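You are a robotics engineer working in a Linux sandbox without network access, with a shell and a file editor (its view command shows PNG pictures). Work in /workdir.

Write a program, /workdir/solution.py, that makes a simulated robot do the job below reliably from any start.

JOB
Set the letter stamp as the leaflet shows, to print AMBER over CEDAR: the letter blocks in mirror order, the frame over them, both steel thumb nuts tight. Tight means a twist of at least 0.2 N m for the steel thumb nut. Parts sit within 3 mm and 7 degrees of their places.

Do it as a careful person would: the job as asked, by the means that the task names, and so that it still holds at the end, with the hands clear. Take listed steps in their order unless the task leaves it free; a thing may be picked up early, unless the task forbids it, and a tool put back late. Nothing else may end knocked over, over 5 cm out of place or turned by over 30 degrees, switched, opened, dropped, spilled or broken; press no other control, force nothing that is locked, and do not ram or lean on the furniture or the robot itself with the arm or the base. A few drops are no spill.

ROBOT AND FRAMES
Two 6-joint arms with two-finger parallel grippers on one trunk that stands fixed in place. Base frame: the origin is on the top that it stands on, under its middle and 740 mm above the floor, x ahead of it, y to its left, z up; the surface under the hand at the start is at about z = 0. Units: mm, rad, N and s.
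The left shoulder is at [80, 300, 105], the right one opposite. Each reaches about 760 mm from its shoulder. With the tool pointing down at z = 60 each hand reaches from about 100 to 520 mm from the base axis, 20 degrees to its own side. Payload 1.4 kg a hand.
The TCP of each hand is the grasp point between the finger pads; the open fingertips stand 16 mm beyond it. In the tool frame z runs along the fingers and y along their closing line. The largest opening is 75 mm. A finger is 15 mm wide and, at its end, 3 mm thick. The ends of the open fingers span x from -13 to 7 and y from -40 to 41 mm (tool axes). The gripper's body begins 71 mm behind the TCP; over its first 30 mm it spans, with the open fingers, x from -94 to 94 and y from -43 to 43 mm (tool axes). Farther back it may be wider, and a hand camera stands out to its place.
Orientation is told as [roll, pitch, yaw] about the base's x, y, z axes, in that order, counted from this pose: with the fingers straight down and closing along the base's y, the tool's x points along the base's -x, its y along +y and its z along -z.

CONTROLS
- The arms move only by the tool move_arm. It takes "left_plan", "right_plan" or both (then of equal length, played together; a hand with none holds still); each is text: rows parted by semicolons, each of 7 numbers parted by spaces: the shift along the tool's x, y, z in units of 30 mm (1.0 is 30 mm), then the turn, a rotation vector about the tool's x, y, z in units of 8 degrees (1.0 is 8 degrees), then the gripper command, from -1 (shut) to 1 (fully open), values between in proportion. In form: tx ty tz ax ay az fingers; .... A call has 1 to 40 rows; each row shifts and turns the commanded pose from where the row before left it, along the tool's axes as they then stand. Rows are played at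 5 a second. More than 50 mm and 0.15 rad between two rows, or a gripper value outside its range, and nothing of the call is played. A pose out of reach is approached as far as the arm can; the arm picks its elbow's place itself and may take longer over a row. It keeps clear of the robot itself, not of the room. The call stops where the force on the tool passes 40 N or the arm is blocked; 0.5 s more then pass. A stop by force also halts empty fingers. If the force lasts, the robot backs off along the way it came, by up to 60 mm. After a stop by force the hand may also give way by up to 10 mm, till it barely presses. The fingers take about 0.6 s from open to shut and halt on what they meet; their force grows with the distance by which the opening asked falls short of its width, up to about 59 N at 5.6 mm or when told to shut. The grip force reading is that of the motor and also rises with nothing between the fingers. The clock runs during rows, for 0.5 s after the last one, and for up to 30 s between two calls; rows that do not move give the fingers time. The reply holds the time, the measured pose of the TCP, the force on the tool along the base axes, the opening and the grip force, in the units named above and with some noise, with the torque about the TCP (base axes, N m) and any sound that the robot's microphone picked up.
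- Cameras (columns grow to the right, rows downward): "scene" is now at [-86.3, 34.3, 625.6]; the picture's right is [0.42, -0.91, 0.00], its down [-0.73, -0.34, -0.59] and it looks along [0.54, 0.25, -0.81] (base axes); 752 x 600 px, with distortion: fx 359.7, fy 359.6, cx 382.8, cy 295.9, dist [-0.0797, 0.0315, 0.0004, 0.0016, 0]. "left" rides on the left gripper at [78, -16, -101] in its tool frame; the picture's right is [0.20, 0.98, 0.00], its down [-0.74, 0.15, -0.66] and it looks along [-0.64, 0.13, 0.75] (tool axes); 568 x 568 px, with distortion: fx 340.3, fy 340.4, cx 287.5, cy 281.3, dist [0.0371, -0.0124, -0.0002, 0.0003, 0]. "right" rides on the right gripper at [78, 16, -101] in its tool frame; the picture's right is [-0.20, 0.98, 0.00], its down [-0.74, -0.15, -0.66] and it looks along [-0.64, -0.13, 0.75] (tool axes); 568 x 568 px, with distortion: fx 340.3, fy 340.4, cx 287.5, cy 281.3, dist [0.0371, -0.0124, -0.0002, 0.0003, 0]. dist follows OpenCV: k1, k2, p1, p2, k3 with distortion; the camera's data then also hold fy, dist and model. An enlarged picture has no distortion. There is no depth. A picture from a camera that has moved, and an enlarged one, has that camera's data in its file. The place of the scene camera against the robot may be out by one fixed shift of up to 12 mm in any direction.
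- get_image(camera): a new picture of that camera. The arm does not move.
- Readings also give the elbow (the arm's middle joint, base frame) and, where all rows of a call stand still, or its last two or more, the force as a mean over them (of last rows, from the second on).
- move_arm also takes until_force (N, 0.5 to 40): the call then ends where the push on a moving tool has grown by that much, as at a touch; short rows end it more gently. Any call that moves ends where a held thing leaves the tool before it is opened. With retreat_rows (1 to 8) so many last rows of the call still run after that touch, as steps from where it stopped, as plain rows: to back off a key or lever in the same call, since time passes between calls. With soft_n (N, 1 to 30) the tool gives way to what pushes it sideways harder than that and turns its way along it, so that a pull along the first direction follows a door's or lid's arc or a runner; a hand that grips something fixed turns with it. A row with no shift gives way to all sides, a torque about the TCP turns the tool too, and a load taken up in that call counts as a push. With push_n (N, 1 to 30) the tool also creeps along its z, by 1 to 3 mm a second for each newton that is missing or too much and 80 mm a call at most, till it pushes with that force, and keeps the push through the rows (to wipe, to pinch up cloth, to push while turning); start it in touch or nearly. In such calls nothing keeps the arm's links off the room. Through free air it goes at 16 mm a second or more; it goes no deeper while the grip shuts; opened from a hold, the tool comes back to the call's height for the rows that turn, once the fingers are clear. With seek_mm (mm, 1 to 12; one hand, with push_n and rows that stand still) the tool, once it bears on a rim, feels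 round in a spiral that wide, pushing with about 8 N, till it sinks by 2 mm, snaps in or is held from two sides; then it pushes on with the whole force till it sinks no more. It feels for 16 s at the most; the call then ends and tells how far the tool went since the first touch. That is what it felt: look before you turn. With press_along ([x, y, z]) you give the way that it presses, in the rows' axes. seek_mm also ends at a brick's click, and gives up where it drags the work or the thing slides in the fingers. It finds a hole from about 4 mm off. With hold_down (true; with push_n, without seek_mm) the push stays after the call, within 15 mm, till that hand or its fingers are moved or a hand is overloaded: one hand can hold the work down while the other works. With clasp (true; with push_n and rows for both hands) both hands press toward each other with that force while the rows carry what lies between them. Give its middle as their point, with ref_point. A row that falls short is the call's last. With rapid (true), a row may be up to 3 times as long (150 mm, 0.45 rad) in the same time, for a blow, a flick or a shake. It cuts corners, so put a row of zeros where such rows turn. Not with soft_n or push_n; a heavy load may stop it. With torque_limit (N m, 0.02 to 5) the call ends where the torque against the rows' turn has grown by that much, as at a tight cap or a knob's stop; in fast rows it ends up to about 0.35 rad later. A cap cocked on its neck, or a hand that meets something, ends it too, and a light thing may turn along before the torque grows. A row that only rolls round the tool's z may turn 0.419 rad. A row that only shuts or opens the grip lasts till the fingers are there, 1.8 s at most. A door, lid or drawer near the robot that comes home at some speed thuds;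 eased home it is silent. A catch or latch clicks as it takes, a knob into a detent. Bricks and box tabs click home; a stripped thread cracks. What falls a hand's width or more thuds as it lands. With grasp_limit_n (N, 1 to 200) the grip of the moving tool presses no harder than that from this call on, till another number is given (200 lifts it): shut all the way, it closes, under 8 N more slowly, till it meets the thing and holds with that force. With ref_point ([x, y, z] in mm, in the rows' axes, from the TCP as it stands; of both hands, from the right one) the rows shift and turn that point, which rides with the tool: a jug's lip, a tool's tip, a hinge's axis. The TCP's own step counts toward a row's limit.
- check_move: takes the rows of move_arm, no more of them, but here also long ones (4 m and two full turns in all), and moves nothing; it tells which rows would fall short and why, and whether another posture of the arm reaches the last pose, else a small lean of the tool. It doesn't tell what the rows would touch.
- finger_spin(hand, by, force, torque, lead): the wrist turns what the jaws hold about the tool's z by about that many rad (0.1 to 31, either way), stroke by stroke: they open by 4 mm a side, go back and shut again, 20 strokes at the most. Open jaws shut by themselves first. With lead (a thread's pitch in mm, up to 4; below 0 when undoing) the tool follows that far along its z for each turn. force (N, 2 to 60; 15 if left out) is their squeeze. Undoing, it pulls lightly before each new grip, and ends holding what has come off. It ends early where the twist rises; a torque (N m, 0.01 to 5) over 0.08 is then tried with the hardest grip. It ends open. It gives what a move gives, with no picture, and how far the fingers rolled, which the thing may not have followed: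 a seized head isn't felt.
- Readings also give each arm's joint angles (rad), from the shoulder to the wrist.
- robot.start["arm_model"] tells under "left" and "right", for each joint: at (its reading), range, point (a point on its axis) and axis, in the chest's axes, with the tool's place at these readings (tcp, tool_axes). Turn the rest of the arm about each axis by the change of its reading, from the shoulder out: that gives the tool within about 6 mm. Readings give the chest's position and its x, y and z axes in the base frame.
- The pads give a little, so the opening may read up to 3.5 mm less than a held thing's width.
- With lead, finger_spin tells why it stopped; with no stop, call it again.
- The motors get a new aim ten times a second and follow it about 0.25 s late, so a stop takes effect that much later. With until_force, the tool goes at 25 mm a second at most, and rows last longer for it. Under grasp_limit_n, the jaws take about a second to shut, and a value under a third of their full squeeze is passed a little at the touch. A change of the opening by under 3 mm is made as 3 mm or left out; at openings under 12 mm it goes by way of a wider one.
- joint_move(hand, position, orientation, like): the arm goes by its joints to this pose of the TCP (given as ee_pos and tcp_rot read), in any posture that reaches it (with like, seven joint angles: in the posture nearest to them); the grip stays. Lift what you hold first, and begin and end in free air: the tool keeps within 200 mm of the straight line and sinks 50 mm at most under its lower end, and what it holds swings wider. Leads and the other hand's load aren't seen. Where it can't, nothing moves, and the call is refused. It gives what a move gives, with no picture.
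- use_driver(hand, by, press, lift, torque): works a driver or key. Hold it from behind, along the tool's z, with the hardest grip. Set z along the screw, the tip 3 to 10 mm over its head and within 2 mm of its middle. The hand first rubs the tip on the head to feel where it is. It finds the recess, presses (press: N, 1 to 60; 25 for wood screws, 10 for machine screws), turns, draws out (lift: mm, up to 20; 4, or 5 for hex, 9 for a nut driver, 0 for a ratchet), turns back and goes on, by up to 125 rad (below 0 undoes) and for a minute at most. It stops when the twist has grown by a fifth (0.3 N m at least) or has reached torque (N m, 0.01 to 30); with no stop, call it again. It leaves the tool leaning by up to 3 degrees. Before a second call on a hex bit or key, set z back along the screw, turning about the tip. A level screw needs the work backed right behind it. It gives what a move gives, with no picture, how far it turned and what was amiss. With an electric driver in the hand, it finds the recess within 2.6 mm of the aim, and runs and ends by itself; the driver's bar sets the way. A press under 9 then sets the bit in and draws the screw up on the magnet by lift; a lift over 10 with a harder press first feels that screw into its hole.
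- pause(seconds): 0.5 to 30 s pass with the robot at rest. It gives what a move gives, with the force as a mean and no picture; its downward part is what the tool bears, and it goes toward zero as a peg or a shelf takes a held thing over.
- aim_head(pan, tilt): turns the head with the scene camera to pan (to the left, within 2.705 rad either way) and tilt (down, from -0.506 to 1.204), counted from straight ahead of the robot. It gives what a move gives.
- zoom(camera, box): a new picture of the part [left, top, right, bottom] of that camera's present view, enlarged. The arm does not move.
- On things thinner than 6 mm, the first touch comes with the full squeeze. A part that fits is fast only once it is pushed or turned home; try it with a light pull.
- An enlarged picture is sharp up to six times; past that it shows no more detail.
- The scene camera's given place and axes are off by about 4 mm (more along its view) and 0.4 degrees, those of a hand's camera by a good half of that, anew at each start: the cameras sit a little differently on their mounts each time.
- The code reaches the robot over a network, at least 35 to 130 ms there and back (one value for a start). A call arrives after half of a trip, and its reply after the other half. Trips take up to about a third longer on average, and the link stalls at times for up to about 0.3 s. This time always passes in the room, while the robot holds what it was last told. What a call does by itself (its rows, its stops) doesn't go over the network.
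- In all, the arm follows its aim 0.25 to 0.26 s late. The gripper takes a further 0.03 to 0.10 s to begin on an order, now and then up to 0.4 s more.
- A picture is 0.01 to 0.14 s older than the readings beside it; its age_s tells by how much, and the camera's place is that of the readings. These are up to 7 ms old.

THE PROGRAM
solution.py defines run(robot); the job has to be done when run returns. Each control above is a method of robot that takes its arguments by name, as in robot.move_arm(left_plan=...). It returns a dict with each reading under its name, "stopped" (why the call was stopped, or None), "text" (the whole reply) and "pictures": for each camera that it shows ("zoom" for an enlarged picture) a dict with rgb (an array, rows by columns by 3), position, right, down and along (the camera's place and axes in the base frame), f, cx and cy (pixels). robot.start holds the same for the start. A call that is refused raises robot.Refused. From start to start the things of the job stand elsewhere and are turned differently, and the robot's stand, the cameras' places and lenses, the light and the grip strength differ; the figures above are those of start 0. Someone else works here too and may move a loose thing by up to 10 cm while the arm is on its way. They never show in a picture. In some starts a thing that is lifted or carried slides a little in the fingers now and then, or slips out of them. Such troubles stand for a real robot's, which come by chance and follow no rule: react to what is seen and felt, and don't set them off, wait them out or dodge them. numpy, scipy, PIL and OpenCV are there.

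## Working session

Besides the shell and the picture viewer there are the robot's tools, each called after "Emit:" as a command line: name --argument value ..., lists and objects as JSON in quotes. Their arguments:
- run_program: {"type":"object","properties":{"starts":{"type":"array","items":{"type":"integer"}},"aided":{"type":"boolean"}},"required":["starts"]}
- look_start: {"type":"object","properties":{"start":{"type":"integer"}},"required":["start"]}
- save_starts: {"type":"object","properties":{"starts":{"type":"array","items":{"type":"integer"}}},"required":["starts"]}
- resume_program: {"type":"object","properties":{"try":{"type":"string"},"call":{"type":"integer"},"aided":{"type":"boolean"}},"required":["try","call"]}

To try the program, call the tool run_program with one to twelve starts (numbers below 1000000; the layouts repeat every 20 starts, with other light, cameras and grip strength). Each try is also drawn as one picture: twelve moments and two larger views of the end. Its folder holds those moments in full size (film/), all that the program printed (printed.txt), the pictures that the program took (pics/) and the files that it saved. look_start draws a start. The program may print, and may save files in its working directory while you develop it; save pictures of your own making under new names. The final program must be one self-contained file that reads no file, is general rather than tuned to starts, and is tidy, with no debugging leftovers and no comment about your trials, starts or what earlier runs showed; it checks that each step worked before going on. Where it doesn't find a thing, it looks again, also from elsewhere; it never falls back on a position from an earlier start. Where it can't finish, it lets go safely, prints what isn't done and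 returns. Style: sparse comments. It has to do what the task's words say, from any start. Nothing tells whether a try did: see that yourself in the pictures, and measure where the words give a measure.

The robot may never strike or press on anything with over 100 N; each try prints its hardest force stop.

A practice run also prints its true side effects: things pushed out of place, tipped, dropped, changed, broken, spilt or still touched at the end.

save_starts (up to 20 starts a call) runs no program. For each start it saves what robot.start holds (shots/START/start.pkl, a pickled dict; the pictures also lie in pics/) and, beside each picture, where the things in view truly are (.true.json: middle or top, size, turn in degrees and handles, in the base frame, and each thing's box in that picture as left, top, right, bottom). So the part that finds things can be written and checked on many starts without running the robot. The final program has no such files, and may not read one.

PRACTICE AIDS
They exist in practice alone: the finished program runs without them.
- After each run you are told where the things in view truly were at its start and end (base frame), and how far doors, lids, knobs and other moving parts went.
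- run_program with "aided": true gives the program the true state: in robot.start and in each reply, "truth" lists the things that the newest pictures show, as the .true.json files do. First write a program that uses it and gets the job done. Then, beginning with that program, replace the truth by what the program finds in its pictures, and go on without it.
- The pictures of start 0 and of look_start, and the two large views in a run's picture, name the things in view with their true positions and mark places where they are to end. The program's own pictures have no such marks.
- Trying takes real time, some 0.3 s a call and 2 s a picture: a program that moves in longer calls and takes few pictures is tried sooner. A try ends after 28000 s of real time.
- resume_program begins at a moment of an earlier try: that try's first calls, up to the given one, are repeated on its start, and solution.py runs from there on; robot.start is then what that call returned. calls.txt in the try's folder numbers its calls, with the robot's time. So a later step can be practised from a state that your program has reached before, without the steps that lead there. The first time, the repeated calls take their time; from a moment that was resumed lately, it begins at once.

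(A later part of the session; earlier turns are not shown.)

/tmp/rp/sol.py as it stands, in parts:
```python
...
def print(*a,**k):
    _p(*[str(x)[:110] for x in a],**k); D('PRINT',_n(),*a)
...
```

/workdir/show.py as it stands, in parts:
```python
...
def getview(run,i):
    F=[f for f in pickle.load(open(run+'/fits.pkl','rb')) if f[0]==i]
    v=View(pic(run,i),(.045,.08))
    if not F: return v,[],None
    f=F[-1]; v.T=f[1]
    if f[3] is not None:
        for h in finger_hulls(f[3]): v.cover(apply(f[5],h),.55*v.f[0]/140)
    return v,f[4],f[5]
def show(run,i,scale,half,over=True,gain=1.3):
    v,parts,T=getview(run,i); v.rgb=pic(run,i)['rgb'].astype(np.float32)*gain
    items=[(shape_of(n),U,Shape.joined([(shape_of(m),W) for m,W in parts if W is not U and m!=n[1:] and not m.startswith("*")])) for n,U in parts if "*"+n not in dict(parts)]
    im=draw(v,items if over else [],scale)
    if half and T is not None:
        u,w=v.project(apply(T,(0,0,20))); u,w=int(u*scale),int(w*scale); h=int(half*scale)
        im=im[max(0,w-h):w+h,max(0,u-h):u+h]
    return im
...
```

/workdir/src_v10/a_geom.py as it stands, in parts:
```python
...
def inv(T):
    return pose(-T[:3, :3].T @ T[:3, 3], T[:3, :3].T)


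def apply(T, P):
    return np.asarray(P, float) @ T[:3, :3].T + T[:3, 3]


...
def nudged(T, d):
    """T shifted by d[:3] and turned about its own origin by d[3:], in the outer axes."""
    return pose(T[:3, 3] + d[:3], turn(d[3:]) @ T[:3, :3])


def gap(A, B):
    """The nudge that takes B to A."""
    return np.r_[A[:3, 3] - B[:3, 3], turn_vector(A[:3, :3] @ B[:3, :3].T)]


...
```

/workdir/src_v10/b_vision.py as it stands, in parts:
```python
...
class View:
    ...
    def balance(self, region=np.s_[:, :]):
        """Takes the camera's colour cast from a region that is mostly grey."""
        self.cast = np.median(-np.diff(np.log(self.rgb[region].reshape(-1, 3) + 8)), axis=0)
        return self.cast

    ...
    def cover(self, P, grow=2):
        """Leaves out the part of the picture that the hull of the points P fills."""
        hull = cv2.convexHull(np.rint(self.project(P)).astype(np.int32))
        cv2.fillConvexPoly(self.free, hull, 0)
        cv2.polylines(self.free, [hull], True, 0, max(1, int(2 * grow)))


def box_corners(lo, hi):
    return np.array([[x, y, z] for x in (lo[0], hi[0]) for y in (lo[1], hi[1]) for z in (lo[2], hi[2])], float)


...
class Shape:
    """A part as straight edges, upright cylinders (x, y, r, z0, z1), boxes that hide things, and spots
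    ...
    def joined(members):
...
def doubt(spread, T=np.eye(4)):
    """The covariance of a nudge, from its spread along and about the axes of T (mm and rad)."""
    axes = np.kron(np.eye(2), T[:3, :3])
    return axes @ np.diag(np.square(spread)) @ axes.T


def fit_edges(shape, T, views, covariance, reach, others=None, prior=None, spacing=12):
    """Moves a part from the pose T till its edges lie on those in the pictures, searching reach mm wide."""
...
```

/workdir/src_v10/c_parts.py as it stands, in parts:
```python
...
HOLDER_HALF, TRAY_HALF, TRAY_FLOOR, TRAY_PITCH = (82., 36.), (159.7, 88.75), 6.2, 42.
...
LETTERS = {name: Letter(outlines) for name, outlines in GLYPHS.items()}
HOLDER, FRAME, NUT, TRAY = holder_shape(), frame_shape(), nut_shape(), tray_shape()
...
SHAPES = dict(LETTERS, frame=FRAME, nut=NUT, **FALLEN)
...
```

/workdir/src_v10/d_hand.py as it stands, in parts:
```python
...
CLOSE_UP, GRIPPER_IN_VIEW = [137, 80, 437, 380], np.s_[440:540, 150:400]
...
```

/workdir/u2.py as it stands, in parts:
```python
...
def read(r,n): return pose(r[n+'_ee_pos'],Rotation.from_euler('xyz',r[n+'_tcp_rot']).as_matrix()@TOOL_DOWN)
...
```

View /tmp/a.png

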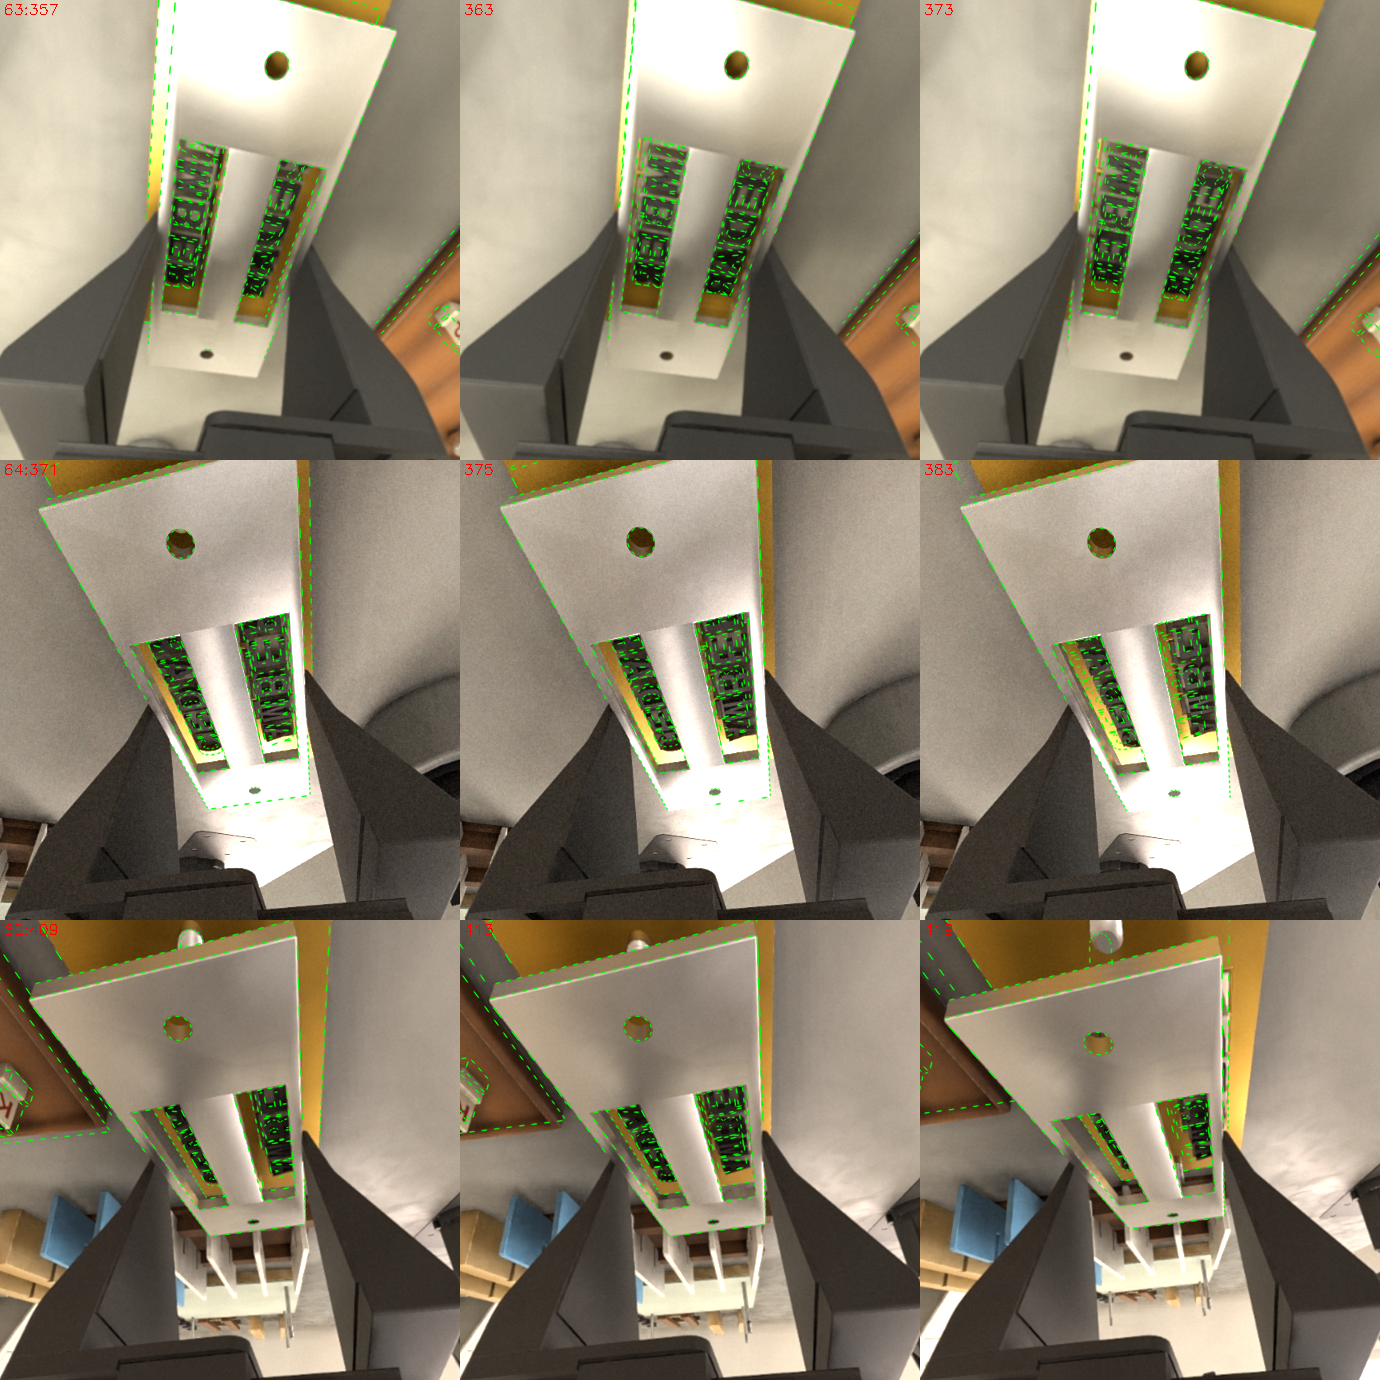

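```bash
cd /workdir && grep -n "def frame_shape" -A16 src/c_parts.py; grep -n "def holder_shape" -A24 src/c_parts.py; cat > /tmp/fr.py <<'EOF'
exec(open('/workdir/show.py').read().split("if __name__")[0])
import re,glob,os,copy
np.set_printoptions(precision=1,suppress=True,linewidth=190)
U6=np.array([1,1,1,57.3,57.3,57.3])
def looks(run):
    txt=open(run+'/dev.txt').read()
    return [(int(m[1]),m[2]) for m in re.finditer(r'\[(\d+)\] sight (left|right) holder .*\n  \[\1\] in_hand frame',txt)]
def setup(run,i,grow=None,letters=True):
    v,parts,T=getview(run,i); v.cast=v.balance(GRIPPER_IN_VIEW)
    d=dict(parts); L=d['holder']; F=d['frame']
    mem=[(n,inv(L)@U) for n,U in parts if n in LETTERS and max(abs(apply(inv(L),U[:3,3])[:2])-HOLDER_HALF)<0]
    shape=Shape.joined([(HOLDER,np.eye(4))]+[(SHAPES[n],U) for n,U in mem])
    if not letters: shape.edges=HOLDER.edges
    if grow is not None:
        for lo,hi in FRAME.boxes: v.cover(apply(F,box_corners(lo,hi)),grow)
    return v,shape,Shape.joined([(FRAME,F)]),L,F,T
EOF
cat > /tmp/fr1.py <<'EOF'
exec(open('/tmp/fr.py').read())
rng=np.random.default_rng(0)
for run in sys.argv[1:]:
    run='runs/'+run
    for i,side in looks(run)[:7]:
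        row=[]
        for grow,letters in ((None,True),(2,True),(2,False)):
            v,shape,others,L,F,T=setup(run,i,grow,letters); R=[]; S=[]
            for k in range(8):
                U=nudged(L,rng.normal(size=6)*(1.5,1.5,1.5,.005,.005,.005))
                f=fit_edges(shape,U,[v],doubt((1.5,1.5,1.5,.005,.005,.005)),4.5,others,U)
                R.append(gap(inv(L)@f.T,np.eye(4))*U6); S.append((f.support,f.count))
            R=np.array(R); row.append('%s sd%s %.2f %d'%(R.mean(0)[:3],R.std(0)[:3],*np.mean(S,0)))
        print(run[-2:],i,(inv(L)@F)[:3,3],' | '.join(row).replace('  ',' '))
EOF
./py /tmp/fr1.py 051_start63 051_start64 051_start66 051_start69 051_start70
```

```text
151:def frame_shape():
152-    (x, y), z = FRAME_HALF, FRAME_TOP
153-    edges = rectangle(0, 0, x, y, z) + rectangle(0, 0, x, y, 0)
154-    for s in (-1, 1):
155-        edges += rectangle(0, s * 17.05, 38.7, 8.2, z) + circle(s * STUD_X, 0, 3.3, z, 10)
156-    boxes = [((-x, -y, 0), (-38.7, y, z)), ((38.7, -y, 0), (x, y, z)), ((-x, -FRAME_BAR, 0), (x, FRAME_BAR, z)),
157-             ((-x, -y, 0), (x, -25.25, z)), ((-x, 25.25, 0), (x, y, z))]
158-    spots = grid((-72, -48, 48, 72), (-22, 22), z, -1) + grid((-45, -15, 15, 45), (0,), z, -1)
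159-    return Shape(edges, boxes, spots=spots)
160-
161-
162-def nut_shape():
163-    edges = circle(0, 0, NUT_RADIUS, NUT_TOP, 16) + circle(0, 0, 3, NUT_TOP, 8)
164-    boxes = [((-a, -b, NUT_BOSS), (a, b, NUT_TOP)) for a, b in ((8.4, 8.4), (11, 4.5), (4.5, 11))]
165-    return Shape(edges, boxes, [(0, 0, NUT_RADIUS, NUT_BOSS, NUT_TOP)], grid((-6, 6), (-6, 6), NUT_TOP, -1))
166-
167-
139:def holder_shape():
140-    edges = rectangle(0, 0, 82, 36, RIM) + rectangle(0, 0, 82, 36, 5) + uprights(82, 36, 5, RIM)
141-    for _, y in ROWS:
142-        for i in range(5):
143-            edges += rectangle((i - 2) * PITCH, y, 7, 10.5, RIM)
144-    for x in (-STUD_X, STUD_X):
145-        edges += circle(x, 0, 3, STUD_TOP, 8)
146-    spots = (grid(np.linspace(-77, 77, 10), (-32, 32), RIM, 1) + grid((-77, -47, 47, 77), (-18, 0, 18), RIM, 1)
147-             + grid(np.linspace(-77, 77, 6), (-43, 43), RIM, -1) + grid((-89, 89), np.linspace(-30, 30, 6), RIM, -1))
148-    return Shape(edges, [((-82, -36, 5), (82, 36, RIM))], [(x, 0, 3, RIM, STUD_TOP) for x in (-STUD_X, STUD_X)], spots)
149-
150-
151-def frame_shape():
152-    (x, y), z = FRAME_HALF, FRAME_TOP
153-    edges = rectangle(0, 0, x, y, z) + rectangle(0, 0, x, y, 0)
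154-    for s in (-1, 1):
155-        edges += rectangle(0, s * 17.05, 38.7, 8.2, z) + circle(s * STUD_X, 0, 3.3, z, 10)
156-    boxes = [((-x, -y, 0), (-38.7, y, z)), ((38.7, -y, 0), (x, y, z)), ((-x, -FRAME_BAR, 0), (x, FRAME_BAR, z)),
157-             ((-x, -y, 0), (x, -25.25, z)), ((-x, 25.25, 0), (x, y, z))]
158-    spots = grid((-72, -48, 48, 72), (-22, 22), z, -1) + grid((-45, -15, 15, 45), (0,), z, -1)
159-    return Shape(edges, boxes, spots=spots)
160-
161-
162-def nut_shape():
163-    edges = circle(0, 0, NUT_RADIUS, NUT_TOP, 16) + circle(0, 0, 3, NUT_TOP, 8)
63 349 [ 2.  -2.3 64.2] [ 0. -0.1 0.1] sd[0.2 0.1 0.3] 0.82 106 | [ 1.3 -0.1 0.2] sd[1.1 0.1 0.4] 0.85 97 | [0.7 0. 0.2] sd[1.5 0. 0.4] 0.96 45
63 351 [ 0.4 -0.6 46.8] [-1.5 -0.3 -0.3] sd[1.8 1.1 0.8] 0.73 92 | [ 0.2 -0. -0.4] sd[1. 0.1 0.3] 0.76 83 | [ 1. -0.2 -0.5] sd[1.5 1.2 1.7] 0.84 24
63 353 [ 2.8  1.3 46. ] [-0.1 -0.1 -0.1] sd[0.1 0.3 0.6] 0.75 103 | [ 1.2 -0.2 -0.4] sd[1.1 0.4 1.2] 0.70 76 | [ 0.6 -0.4 -0.2] sd[2. 1.7 1.1] 0.85 19
63 355 [ 2.7  1.9 48.7] [-0. -0.3 -0.4] sd[0.1 0.1 1.2] 0.75 87 | [1. 0.4 0.9] sd[1.1 1.9 1.8] 0.69 76 | [ 0.3 -0.3 0.3] sd[1.1 0.1 1.6] 0.78 14
63 357 [-1.2 -3.2 46. ] [ 0.7 -0.1 0.5] sd[1.1 0.2 1. ] 0.73 105 | [0.7 0. 0.6] sd[1.5 0.6 2.1] 0.67 86 | [-0.7 0.6 -1.6] sd[1.3 0.6 2.3] 0.66 45
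63 359 [-0.9  0.7 44.1] [ 0.5 -0.1 0.7] sd[1.1 1.1 1.8] 0.71 93 | [0.3 0.1 0.3] sd[1.3 0.3 1.6] 0.71 73 | [-0.8 -0.1 0.4] sd[1.1 1.1 1.4] 0.76 24
63 361 [ 2.9  0.8 42.3] [ 0.1 -0.3 0.7] sd[0.6 0.8 1.7] 0.72 98 | [ 0.7 0.5 -0.2] sd[2.6 1.1 1.3] 0.67 75 | [ 0.3 0.1 -0.2] sd[1.9 1.8 1.3] 0.78 24
64 355 [ 1.6 -1.1 65.3] [ 0.5 -0.2 -0.4] sd[1.2 0.2 0.6] 0.92 66 | [-0.1 0.1 0.5] sd[1.5 0.7 1.9] 0.84 63 | [ 0.8 -0.1 -0. ] sd[0.3 0.7 1.8] 0.90 30
64 357 [-1.3  1.5 46.8] [ 0.3 -0.2 -0.6] sd[1. 0.1 0.6] 0.82 71 | [ 0.1 0.3 -0.2] sd[1.5 0.4 1. ] 0.76 48 | [ 0.8 0.2 -0.2] sd[1.5 2.2 2.1] 0.68 16
64 359 [ 0.1 -1.2 44. ] [-0.4 -0.2 0.4] sd[1.1 1. 1. ] 0.82 81 | [ 0.9 0.4 -0.3] sd[2.4 0.4 1.9] 0.84 59 | [-0.1 0.7 -1.2] sd[1.4 0.6 2.6] 0.81 25
64 361 [-0.  -0.7 44.6] [-0.2 -0.8 -1.1] sd[0.5 1.1 2.1] 0.83 68 | [-0.1 0.1 0.1] sd[1.6 0.3 0.8] 0.85 60 | [0.1 0.7 0.6] sd[1.5 1.2 1.9] 0.87 22
64 363 [-1.4 -0.7 41.8] [-0.7 -0.3 -0.1] sd[1.6 1.1 0.5] 0.84 68 | [-0.8 0.7 -1. ] sd[1.2 1.4 1.5] 0.84 59 | [ 0.4 1.2 -0.1] sd[1.3 2.3 1.6] 0.79 27
64 365 [ 2.7 -0.1 44.3] [-0.8 -0.5 -0.6] sd[1.4 1. 1.5] 0.84 59 | [-0.6 0.1 0.2] sd[1.2 0.1 0.4] 0.86 58 | [0.3 0.1 0.2] sd[1.4 2.1 1. ] 0.91 18
64 367 [-1.5  1.  45.5] [ 1.2 -0.4 -1.2] sd[1.6 0.4 1.2] 0.79 79 | [-0.7 0.6 -0.6] sd[1.5 1.9 0.7] 0.78 55 | [ 0.5 1. -0.2] sd[1.4 2.8 2.3] 0.69 23
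66 248 [-1.   2.3 65.5] [-0.4 -0.  0.3] sd[0.9 0.1 0.3] 0.93 104 | [-0.9 0.  0.2] sd[1.7 0.1 0.8] 0.89 91 | [-0.1 -0.1 0.7] sd[1.6 0.1 0.5] 0.96 44
66 250 [ 0.1 -1.  46. ] [ 0.5 0.2 -0.5] sd[1.8 0.6 1.3] 0.85 102 | [ 0.3 0.4 -0.6] sd[0.8 1. 1. ] 0.85 74 | [ 0.2 -0. -0.9] sd[0.8 2.4 1.1] 0.93 27
66 252 [-0.4  0.4 44.5] [ 0.1 0. -0. ] sd[0.1 0.2 0.1] 0.90 94 | [-0.1 0.2 -0.5] sd[0.2 0.2 1. ] 0.86 86 | [ 0.6 0.1 -0.2] sd[1. 0.3 0.9] 1.00 21
66 254 [-0.7  0.5 32.4] [ 1.  0.1 -0.3] sd[1.3 0.3 1. ] 0.90 117 | [ 0.1 -0.2 0.2] sd[0.1 1.4 0.1] 0.87 84 | [0.4 0.1 0.9] sd[1.5 0.1 1.3] 0.97 22
69 280 [-0.6  3.  62.5] [-1.4 -0.4 -1.2] sd[0.6 0.4 1.5] 0.89 86 | [-0. 0. -0.] sd[0.1 0.1 0.2] 0.85 80 | [-0.1 -0.3 0.2] sd[0.3 0.1 1.9] 0.79 26
69 282 [ 0.4 -0.1 45.9] [-1. -0.1 -0. ] sd[0.9 0.2 0.4] 0.83 85 | [-0.2 0.  0. ] sd[0.6 0.1 0.2] 0.85 82 | [-0. -0.4 -0.2] sd[2.3 1.4 1.5] 0.93 17
69 284 [ 0.5 -0.4 31. ] [-0.3 0. -0.1] sd[0.8 0.1 0.4] 0.91 126 | [ 0. -0.2 0.3] sd[0.5 0.7 1.2] 0.85 78 | [-0.2 -0.1 1.6] sd[0.3 0.5 2.6] 0.91 25
70 276 [ 0.8  0.9 62.9] [ 0.3 -0.1 0.1] sd[0.9 0.2 0.2] 0.86 97 | [-0.2 0.1 -0.2] sd[0.8 0.1 0.5] 0.84 85 | [-0.1 -0.1 -0.1] sd[1.2 0.1 0.7] 0.91 47
70 278 [-0.4  2.2 45.4] [ 1.1 -0. -0.3] sd[1.8 0.2 0.8] 0.87 98 | [ 0.5 -0.1 -0.4] sd[0.8 0.1 0.6] 0.84 85 | [-0.3 -0.1 0.1] sd[1.6 0.1 0.7] 0.92 33
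70 280 [ 0.4 -1.2 45.1] [ 0.2 -0.1 -0.6] sd[0.4 0.2 0.4] 0.88 98 | [ 0.3 0.2 -0.7] sd[0.4 0.6 0.7] 0.88 74 | [-0.2 0.8 -0.5] sd[1.1 1.1 0.8] 0.85 24
70 282 [-1.1  0.5 46.1] [ 0.3 -0. -0.1] sd[1.1 0.1 0.6] 0.88 93 | [ 0.3 0.1 -0.2] sd[1.2 0.1 0.5] 0.85 79 | [ 0. -0.6 -0.2] sd[0.3 2.8 1.1] 0.85 30
70 284 [ 0.2 -0.3 46.4] [-0.1 0.4 0. ] sd[0.3 1.1 0.4] 0.84 82 | [ 0.1 -0.7 -0.4] sd[0.2 1.6 0.3] 0.80 80 | [-0.2 -0.5 -0.1] sd[0.3 1.6 0.6] 0.94 23
70 286 [ 0.4  0.1 31.4] [0.5 0. 0.3] sd[1.7 0.1 0.5] 0.87 128 | [0.2 0.9 0.2] sd[1. 1.3 0.5] 0.74 74 | [-0.7 0.  0.5] sd[1.2 0.1 0.5] 0.98 20
```

```bash
cd /workdir && wc -l src/*.py && cat src/g_job.py
```

```text
   142 src/a_geom.py
   353 src/b_vision.py
   259 src/c_parts.py
   274 src/d_hand.py
   600 src/e_world.py
   181 src/f_plan.py
   468 src/g_job.py
  2277 total


# ---------------------------------------------------------------- the job

class Job:
    def __init__(self, robot):
        self.robot, self.world = robot, World(robot)
        self.planner = Planner(self.world)
        self.troubles = (Trouble, robot.Refused, ArithmeticError, LookupError, ValueError, cv2.error)
        self.holder, self.tray = self.world.holder, self.world.tray
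        self.hand, self.goal, self.tight = None, None, set()

    # getting about and looking

    def park(self, hand):
        outward = math.copysign(1, hand.chain.point[0, 1])
        hand.check(hand.run(hand.way(hand.reachable(hand.unpolar(outward * rad(15), 200, 165, 0, -.1, 0)), 165)))

    def use(self, hand):
        if self.hand not in (None, hand):
            self.park(self.hand)
        fresh, self.hand = self.hand is not hand, hand
        return fresh

    def look(self, mark, lens='wide', without=None):
        """Takes a picture and places it by a landmark; away from the landmarks it does without."""
        world, view = self.world, self.hand.picture(lens)
        if not world.sight(self.hand, view, mark, without):
            if mark.outside(self.hand.T[:3, 3]) < 12:
                raise Trouble('the %s is not where it was' % mark.name)
            world.sight(self.hand, view, self.tray if mark is self.holder else self.holder)
        return view

    def look_around(self, mark, enough):
        """Looks at a landmark from several sides with the hands' cameras, till enough() is known."""
        world, options = self.world, []
        for hand, side, along in itertools.product(world.hands, (-1, 1), (0, -.6, .6)):
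            T = mark.T @ hand_down(along * mark.half[0], side * (mark.half[1] + 9), 95, side * (along - math.pi / 2))
            options.append((self.planner.strain(hand, T, 0) + abs(along), len(options), hand, T))
        for cost, _, hand, T in sorted(options)[:6]:
            if enough() or cost == math.inf:
                break
            self.use(hand)
            hand.check(hand.run(hand.way(hand.command(T), 150), rest=2))
            view = self.look(mark)
            if not world.oriented:
                world.orient(view)
            if world.missing():
                middle = view.on_level((view.w / 2, view.h / 3), 20)[0]
                world.gather(view, middle, 80)
                world.gather_fallen([(view, middle)])

    # carrying

    def call(self, hand, T, mark):
        """Puts a hand to work near T. One that is new here first looks from higher up, and then this gives True."""
        fresh = self.use(hand) or not hand.knows(T)
        if fresh:
            high = hand.reachable(shifted(hand.command(T), (100 - T[2, 3]) * UP))
            hand.check(hand.run(hand.way(high, 165) + hand.wind_up(high, high, 0), rest=2))
            self.look(mark)
        return fresh

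    def arrive(self, hand, T, mark, opening):
        self.goal = T
        self.call(hand, T, mark)
        hand.opening = opening
        hand.come_to(hand.command(T), 7, CLEAR + 22)

    def settle(self, goal, rise, tolerance):
        """Corrects the hand's pose till it is at goal(), which takes a fresh look each time."""
        hand = self.hand
        for attempt in range(7):
            miss = gap(goal(), hand.T)
            error = max(norm(miss[:2]), deg(abs(miss[5])), deg(norm(miss[3:5])) - 1.5 + tolerance)
            if error < tolerance + (0, 0, .15, .3, .6, .9, 2.5)[attempt]:
                return miss
            if norm(miss[3:]) > .6:
                break
            hand.come_to(nudged(hand.aim, miss * (.65 if attempt and norm(miss[:2]) < 1.5 else 1)), rise)
        raise Trouble('the %s hand does not get to its place' % hand.side)

    def take(self, hand, part, grip):
        mark, closing = part.base, (part.T @ grip.T)[:3, 1]
        back, rise = (UP - closing * closing[2]) / math.sqrt(1 - closing[2] ** 2), 19.
        self.arrive(hand, shifted(part.T @ grip.T, rise * back), mark, grip.opening)

        def goal():
            self.world.find(part, self.look(mark, without=part))
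            return shifted(part.T @ grip.T, rise * back)

        self.world.awkward.append(part.T[:3, 3])
        miss = self.settle(goal, 6, 1.5)
        height = hand.T[2, 3] + miss[2] - rise * back[2]
        hand.slide(back * (miss[2] / back[2] - rise), rest=1)
        if hand.T[2, 3] > height + 8:
            raise Trouble('something is in the way to the %s' % part.label)
        if not hand.grip(grip.width) and hand.width > grip.width and part.name in LETTERS:
            hand.set_opening(grip.opening, 4)
            hand.slide(2.5 * UP, rest=1)
            hand.grip(grip.width)
        if not (hand.holds(grip.width) or part.name == 'fallen letter' and 11 < hand.width < 22):
            raise Trouble('the %s was not gripped' % part.label)
        view = self.look(mark, without=part)
        part.home = mark, part.local
        part.put(part.T, hand)
        part.square()
        part.gripped = part.local
        self.world.in_hand(part, view if part.name == 'frame' else hand.picture('close'), standing=True)
        part.gripped = part.local
        self.world.awkward = [p for p in self.world.awkward if norm((p - part.T[:3, 3])[:2]) > 15]

    def lift_over(self, part, T):
        """Carries the held part to the pose T, clear of what stands on the way."""
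        hand, self.goal = self.hand, T @ inv(part.local)
        extra = 0 if hand.knows(self.goal) else 12
        hand.slide(10 * UP, 4)
        hand.come_to(hand.reachable(hand.command(shifted(self.goal, extra * UP))), 6,
                     CLEAR + 4 + extra + norm(part.local[:3, 3]))

    def set_down(self, part, mark, stop):
        """Stands the held part at a stop, which is given in the axes of a landmark."""
        hand = self.hand

        def goal(height):
            return shifted(mark.T @ stop, height * UP) @ inv(part.local)

        if part.name in FALLEN:
            return self.lay_down(part, goal(9))
        hand.come_to(hand.command(goal(10)), 3, 0 if norm(gap(goal(0), hand.T)[:2]) < 15 else CLEAR + 30)
        view = self.look(mark)
        self.world.in_hand(part, view if part.name == 'frame' else hand.picture('close'))
        hand.come_to(nudged(hand.aim, gap(goal(3), hand.T)), 2)
        self.look(mark)
        hand.slide((0, 0, gap(goal(-.5), hand.T)[2]), 2, rest=1)
        part.put(flat(*part.T[:2, 3], stop[2, 3], yaw_of(part.T)), mark)
        hand.set_opening(min(75, hand.width + 10), 4)
        hand.slide(22 * UP)

    def lay_down(self, part, above):
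        """Lowers the held part from a pose till the wrist feels it touch, and lets it drop onto a face."""
        hand, forces, self.goal = self.hand, [], above
        hand.slide(10 * UP, 4)
        hand.come_to(hand.command(above), 6, TALL + 20)
        while len(forces) < 3 or (forces[-1] < np.median(forces[:3]) + 4.5 and len(forces) < 13):
            hand.slide(-1.5 * UP, rest=2)
            forces.append(hand.reply[hand.side + '_wrist_force'][2])
        hand.slide(1.5 * UP)
        self.world.parts.remove(part)
        hand.set_opening(hand.width + 14, 4)
        hand.slide(40 * UP, 5)

    def stand_up(self, part):
        """Looks at a fallen part from a second side, then puts it in a free place, upright or nearer to that."""
        middle, options = part.T[:3, 3], []
        for hand, yaw, lean in itertools.product(self.world.hands, range(0, 360, 15), (0, -14, 14)):
            T = pose(middle) @ Grip(0, 45, yaw, lean).T
            parallax = norm(np.cross(*((e - middle) / norm(e - middle) for e in (part.eye, apply(T, (78, 0, -101))))))
            options.append((self.planner.strain(hand, T, 10) + 10 * max(0., .65 - parallax) + abs(lean) / 14, hand, T))
        cost, hand, T = min(options, key=lambda option: option[0])
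        if cost < math.inf:
            self.arrive(hand, T, part.base, 60)
            view = self.look(part.base, without=part)
            found = self.world.tumbled(part.name, view, part.T[:3, 3], 18, part)
            if not found:
                self.world.awkward.append(middle)
                raise Trouble('the %s is not where it was' % part.label)
            part.put(found[0][1])
        leg = self.planner.righting(part, self.hand)
        if not leg.hand:
            raise Trouble('no hand gets at the %s' % part.label)
        mark = self.world.nearest(leg.goal[:3, 3])
        stop = inv(mark.T) @ leg.goal
        self.take(leg.hand, part, leg.grip)
        self.set_down(part, mark, stop)

    def fetch(self, name, target, places, grips, any_grips):
        """Takes a part in a grip that suits one of some places on a landmark; gives that part and place."""
        for _ in range(9):
            goals = [target.T @ place for place in places]
            legs = [(self.planner.route(p, goals, grips, any_grips, self.hand), p) for p in self.world.loose(name)]
            leg, part = min(legs, key=lambda c: c[0].cost, default=(Leg(), None))
            if not leg.hand:
                break
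            mark, goal = part.base, inv(target.T if leg.last else part.base.T) @ leg.goal
            if self.call(leg.hand, part.T @ leg.grip.T, mark):
                continue
            self.take(leg.hand, part, leg.grip)
            if leg.last:
                return part, goal
            self.set_down(part, mark, goal)
        raise Trouble('no %s can be brought to the %s' % (label(name), target.name))

    # assembling

    def insert(self, part, entry, sink, tolerance, play):
        """Lowers the held part from the pose entry, where it first meets the holder, till it is seen to be in.
        Gives False if it doesn't go in or has slid by more than play in the fingers."""
        hand, (lens, clear) = self.hand, ('wide', 5) if part.name == 'frame' else ('close', 3)
        (rise, enough), aside = (20, 3) if part.name in LETTERS else (12, sink - 1.8), np.zeros(3)

        def goal(height):
            self.world.in_hand(part, self.look(self.holder, lens))
            return shifted(self.holder.T @ entry, aside + height * UP) @ inv(part.local)

        self.lift_over(part, shifted(self.holder.T @ entry, 23 * UP))
        self.look(self.holder)
        hand.come_to(nudged(hand.aim, gap(goal(clear + 1), hand.T)), rise, 0)
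        for offset in (0, 0, .9, -.9, 1.7, -1.7):
            aside = offset * hand.T[:3, 0] * (1, 1, 0)
            miss = self.settle(lambda: goal(clear), rise, tolerance)
            if miss[2] < -6:
                raise Trouble('something is in the way of the %s' % part.label)
            if part.slid() > play:
                break
            hover = hand.aim
            hand.slide((0, 0, miss[2] - clear - sink), 1.5, rest=1)
            after = gap(goal(0), hand.T)
            if 1.5 < after[2] < sink - 1.5:
                hand.slide(-2.5 * UP, 1.5, rest=1)
                after = gap(goal(0), hand.T)
            if after[2] > enough:
                return True
            hand.come_to(nudged(hover, after * (1, 1, 0, 0, 0, 0) + miss * (0, 0, 1, 1, 1, 1)), rise, 0)
        return False

    def mount(self, name, entries, grips, any_grips, sink, tolerance, play):
        """Brings a part to one of the entries of its seat and sets it in by about sink mm."""
        for _ in range(3):
            part, entry = self.fetch(name, self.holder, entries, grips, any_grips)
            if self.insert(part, entry, sink, tolerance, play):
                return part
            self.set_down(part, *part.home)
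        raise Trouble('the %s does not go into its place' % label(name))

    def leave(self, part, seat, opening):
        """Lets go of a part over its seat and checks that it sits there."""
        self.hand.set_opening(opening, 4)
        part.base, part.local, part.seat = self.holder, SEATS[seat][1], seat
        self.hand.slide(24 * UP, 5, rest=2)
        self.world.check_seat(seat, self.look(self.holder, 'wide' if part.name == 'frame' else 'close', part))
        if not self.world.seated(seat):
            raise Trouble('the %s does not sit in its place' % part.label)

    def set_row(self, row):
        """Fills five pockets from one end, so that the fingers have a neighbour on one side only."""
        def cost(side):
            name, pocket = SEATS[row[2]]
            goals, grips = [self.holder.T @ pocket], letter_grips((0, 180), (side,))
            return min([self.planner.route(part, goals, grips, letter_grips(), self.hand).cost
                        for part in self.world.loose(name)], default=0)

        seated = self.world.seated
        side = -1 if seated(row[0]) else 1 if seated(row[-1]) else min((-1, 1), key=cost)
        for seat in row[::-side]:
            if not seated(seat):
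                name, pocket = SEATS[seat]
                grips = letter_grips((0, 180), [s for s in (-1, 1) if seat + s in row and seated(seat + s)])
                part = self.mount(name, [shifted(pocket, POCKET_DEPTH * UP)], grips, letter_grips(), 6, .6, 3.5)
                self.leave(part, seat, 21)

    def set_frame(self, seat):
        """A frame that has fallen where the fingers have no room beside it goes back onto its rails by its bar."""
        part = self.world.loose('frame')[0]
        at = part.T[:3, 3]
        floor = RIM if self.holder.outside(at) < 5 else TRAY_FLOOR if self.tray.outside(at) < 30 else 0
        grips = frame_grips(at[2] - floor)
        if self.world.upset and self.planner.leg(part, part.T, [part.T], grips, None).cost > 10:
            rails = [flat(*RAILS_AT, RAILS, yaw) for yaw in (0, math.pi)]
            part, stop = self.fetch('frame', self.tray, rails, BAR_GRIPS, ())
            self.set_down(part, self.tray, stop)
            grips = frame_grips(RAILS - TRAY_FLOOR)
        part = self.mount('frame', [flat(0, 0, STUD_TOP, yaw) for yaw in (0, math.pi)], grips, grips, 8, .7, 30)
        tips = apply(self.hand.T, box_corners((-5.7, -30, TIP), (7.3, 30, TIP)))[:, 2].min()
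        self.hand.slide((0, 0, RIM + 1.5 - min(tips, part.T[2, 3])), 1.5, rest=1)
        self.leave(part, seat, 70)
        self.press_frame(self.world.seated(seat))

    def press_frame(self, frame):
        """Pushes the frame home, should it hang on the way, with the shut fingers between the rows."""
        leg = self.planner.leg(frame, frame.T, [frame.T], frame_grips(.8), self.hand)
        if leg.hand:
            def goal():
                self.look(self.holder, without=frame)
                return self.holder.T @ above

            above = flat(0, 0, RIM + FRAME_TOP + 18, 0) @ leg.grip.T
            self.arrive(leg.hand, self.holder.T @ above, self.holder, 0)
            miss = self.settle(goal, 6, 2)
            leg.hand.slide((0, 0, miss[2] - 21), 2, rest=1)
            self.leave(frame, frame.seat, 0)

    def set_nut(self, seat):
        entries = [flat(SEATS[seat][1][0, 3], 0, STUD_TOP, yaw) for yaw in np.radians(np.arange(0, 360, 30))]
        self.leave(self.mount('nut', entries, NUT_GRIPS, NUT_GRIPS, NUT_LEAD, .7, 6), seat, 34)

    def tighten(self, nut):
        """Runs a nut down stroke by stroke, then turns it slowly till the wrist feels it tight."""
        hand, first, last = self.planner.stroke(nut.T, self.hand)
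        grip, first = Grip(25.4, NUT_BOSS + 1.5, 0, 0, 0), first - .2

        def at(yaw, rise=0.):
            return shifted(flat(*nut.T[:3, 3], yaw), rise * UP) @ grip.T

        def arc(start, end, step=.14):
            yaws = np.linspace(start, end, math.ceil(abs(end - start) / step) + 2)[1:]
            return [nudged(hand.command(at(yaw)), lag) for yaw in yaws]

        def look(rise=0.):
            view = self.look(self.holder, 'close', nut)
            fit = best_fit('nut', view, [nut.T], doubt((.1, .1, 1, .005, .005, 1e-4)), self.world.around(nut))
            if fit.support < .5:
                raise Trouble('the nut is not on its stud')
            nut.local = shifted(nut.local, gap(fit.T, nut.T)[2] * UP)
            return at(first, rise)

        def straddle():
            self.arrive(hand, at(first, 18), self.holder, 34)
            miss = self.settle(lambda: look(18), 6, 1.5)
            hand.slide((0, 0, miss[2] - 18))
            lag[:5] = np.clip(gap(hand.aim, hand.command(at(first))), -8, 8)[:5]

        def release():
            hand.set_opening(34, 4)
            hand.slide(24 * UP, 5)

        def regrip():
            hand.set_opening(34)
            yaw = first + wrap(hand_yaw(hand.T) - first + 2) - 2
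            hand.check(hand.run(arc(yaw, first + .2) + arc(first + .2, first), rest=1))
            for _ in range(3):
                miss = gap(look(), hand.T)
                if norm(miss[:2]) > 10:
                    raise Trouble('the fingers have left the nut')
                if norm(miss[:2]) < 2.2 and abs(miss[2]) < 2:
                    break
                lag[:3] += miss[:3] * .7
                hand.check(hand.run(hand.line(nudged(hand.command(at(first)), lag), 2), rest=1))
            if not hand.grip(grip.width):
                raise Trouble('the nut was not gripped')

        free, turned, lag = [.05], 0., np.zeros(6)
        straddle()
        while turned < 75:
            regrip()
            stopped = hand.run(arc(first, last), rest=1, torque_limit=.25)
            twist = hand.reply[hand.side + '_torque'][2]
            turned += first - last
            if stopped:
                release()
                straddle()
            if not stopped and twist < np.median(free) + .15:
                free.append(twist)
            elif nut.T[2, 3] < NUT_SEAT + 2.5:
                regrip()
                twists = [0.]
                for M in arc(first, first - .7, .05):
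                    hand.check(hand.run([M], rest=2))
                    twists.append(hand.reply[hand.side + '_torque'][2] - np.median(free))
                    if min(twists[-2:]) > .36:
                        break
                if np.minimum(twists[1:], twists[:-1]).max() > .26:
                    release()
                    return self.tight.add(nut.seat)
        raise Trouble('the nut does not get tight')

    # the whole

    def back_off(self):
        """Takes the working hand out of the way, with what it still holds."""
        hand, part = self.hand, self.world.held()
        if hand:
            hand.run([], rest=2)
            if part and hand.width < 7:
                self.world.parts.remove(part)
                self.world.upset = True
            if not self.world.held():
                hand.set_opening(min(75, hand.width + 7), 4)
            hand.slide(max(0., 80 - hand.T[2, 3]) * UP, 5)
            self.park(hand)
            self.hand = hand if self.world.held() else None

    def take_stock(self, attempt):
        """Gets the hands clear and empty, and finds where everything is. Where the job makes no headway,
        the hands find their bearings anew."""
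        world = self.world
        self.back_off()
        for hand in world.hands:
            if not hand.lenses:
                self.park(hand)
                hand.find_fingers()
        world.survey(*((0, 1), (.3, .95), (-.3, .95))[attempt % 3])
        if world.held():
            self.set_down(world.held(), *world.held().home)
        if attempt and attempt % (6 if world.upset else 2) == 0:
            for hand in world.hands:
                hand.forget()
        self.look_around(self.holder, lambda: world.oriented)
        for mark in (self.tray, self.holder):
            self.look_around(mark, lambda: world.fallen() or not world.missing())
        if not world.oriented:
            raise Trouble("the holder's red strip is not in sight")
        self.tight = {seat for seat in self.tight if world.seated(seat)}

    def undone(self):
        return ['the %s is not in its place' % label(name) if not self.world.seated(seat) else 'a nut is not tight'
                for seat, (name, _) in enumerate(SEATS)
                if not self.world.seated(seat) or (name == 'nut' and seat not in self.tight)
                ] + ['the spare letter %s is not in its place' % name for name in self.world.strays()]

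    def next_stage(self):
        """Does the letters, or else the frame and the nuts; what is done is checked before more is put over it."""
        seated = self.world.seated
        if self.world.fallen():
            return self.stand_up(min(self.world.fallen(), key=lambda part: self.planner.righting(part, self.hand).cost))
        if not all(seated(seat) for seat in range(10)):
            if seated(10):
                raise Trouble('a letter is not seen under the frame')
            for row in (range(5), range(5, 10)):
                self.set_row(row)
            return
        if not seated(10):
            if not self.world.loose('frame'):
                raise Trouble('the frame is not in sight')
            self.set_frame(10)
        elif seated(10).T[2, 3] > RIM + 2 and not (seated(11) or seated(12)):
            self.press_frame(seated(10))
        for seat in (11, 12):
            if not seated(seat):
                self.set_nut(seat)
            if seat not in self.tight:
                self.tighten(seated(seat))
        for name in self.world.strays():
            part, stop = self.fetch(name, self.tray, [self.world.spares[name]], letter_grips(), letter_grips())
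            self.set_down(part, self.tray, stop)

    def let_go(self):
        """Lowers what is still held till it touches, and opens the hand."""
        hand, part = self.hand, self.world.held()
        if part:
            mark, stop = part.home
            T = mark.T @ stop @ inv(part.local)
            hand.come_to(hand.command(shifted(T, 25 * UP)), 3, CLEAR + 30)
            hand.run(hand.line(hand.command(T), 2), until_force=8)
            self.world.parts.remove(part)
        self.back_off()

    def run(self):
        stuck, left = 0, math.inf
        while stuck <= (12 if self.world.upset else 6):
            try:
                self.take_stock(stuck)
                if not self.undone():
                    return print('Done: the stamp is set and both nuts are tight.')
                self.next_stage()
            except self.troubles as trouble:
                print('Looking again:', trouble)
                self.planner.setbacks += [self.goal] if self.hand and self.goal is not None else []
            stuck, left = (0 if len(self.undone()) < left else stuck + 1), min(left, len(self.undone()))
        try:
            self.let_go()
        except self.troubles as trouble:
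            print('While letting go:', trouble)
        print('Not done:', '; '.join(self.undone()) or 'the last check')


def run(robot):
    Job(robot).run()
```

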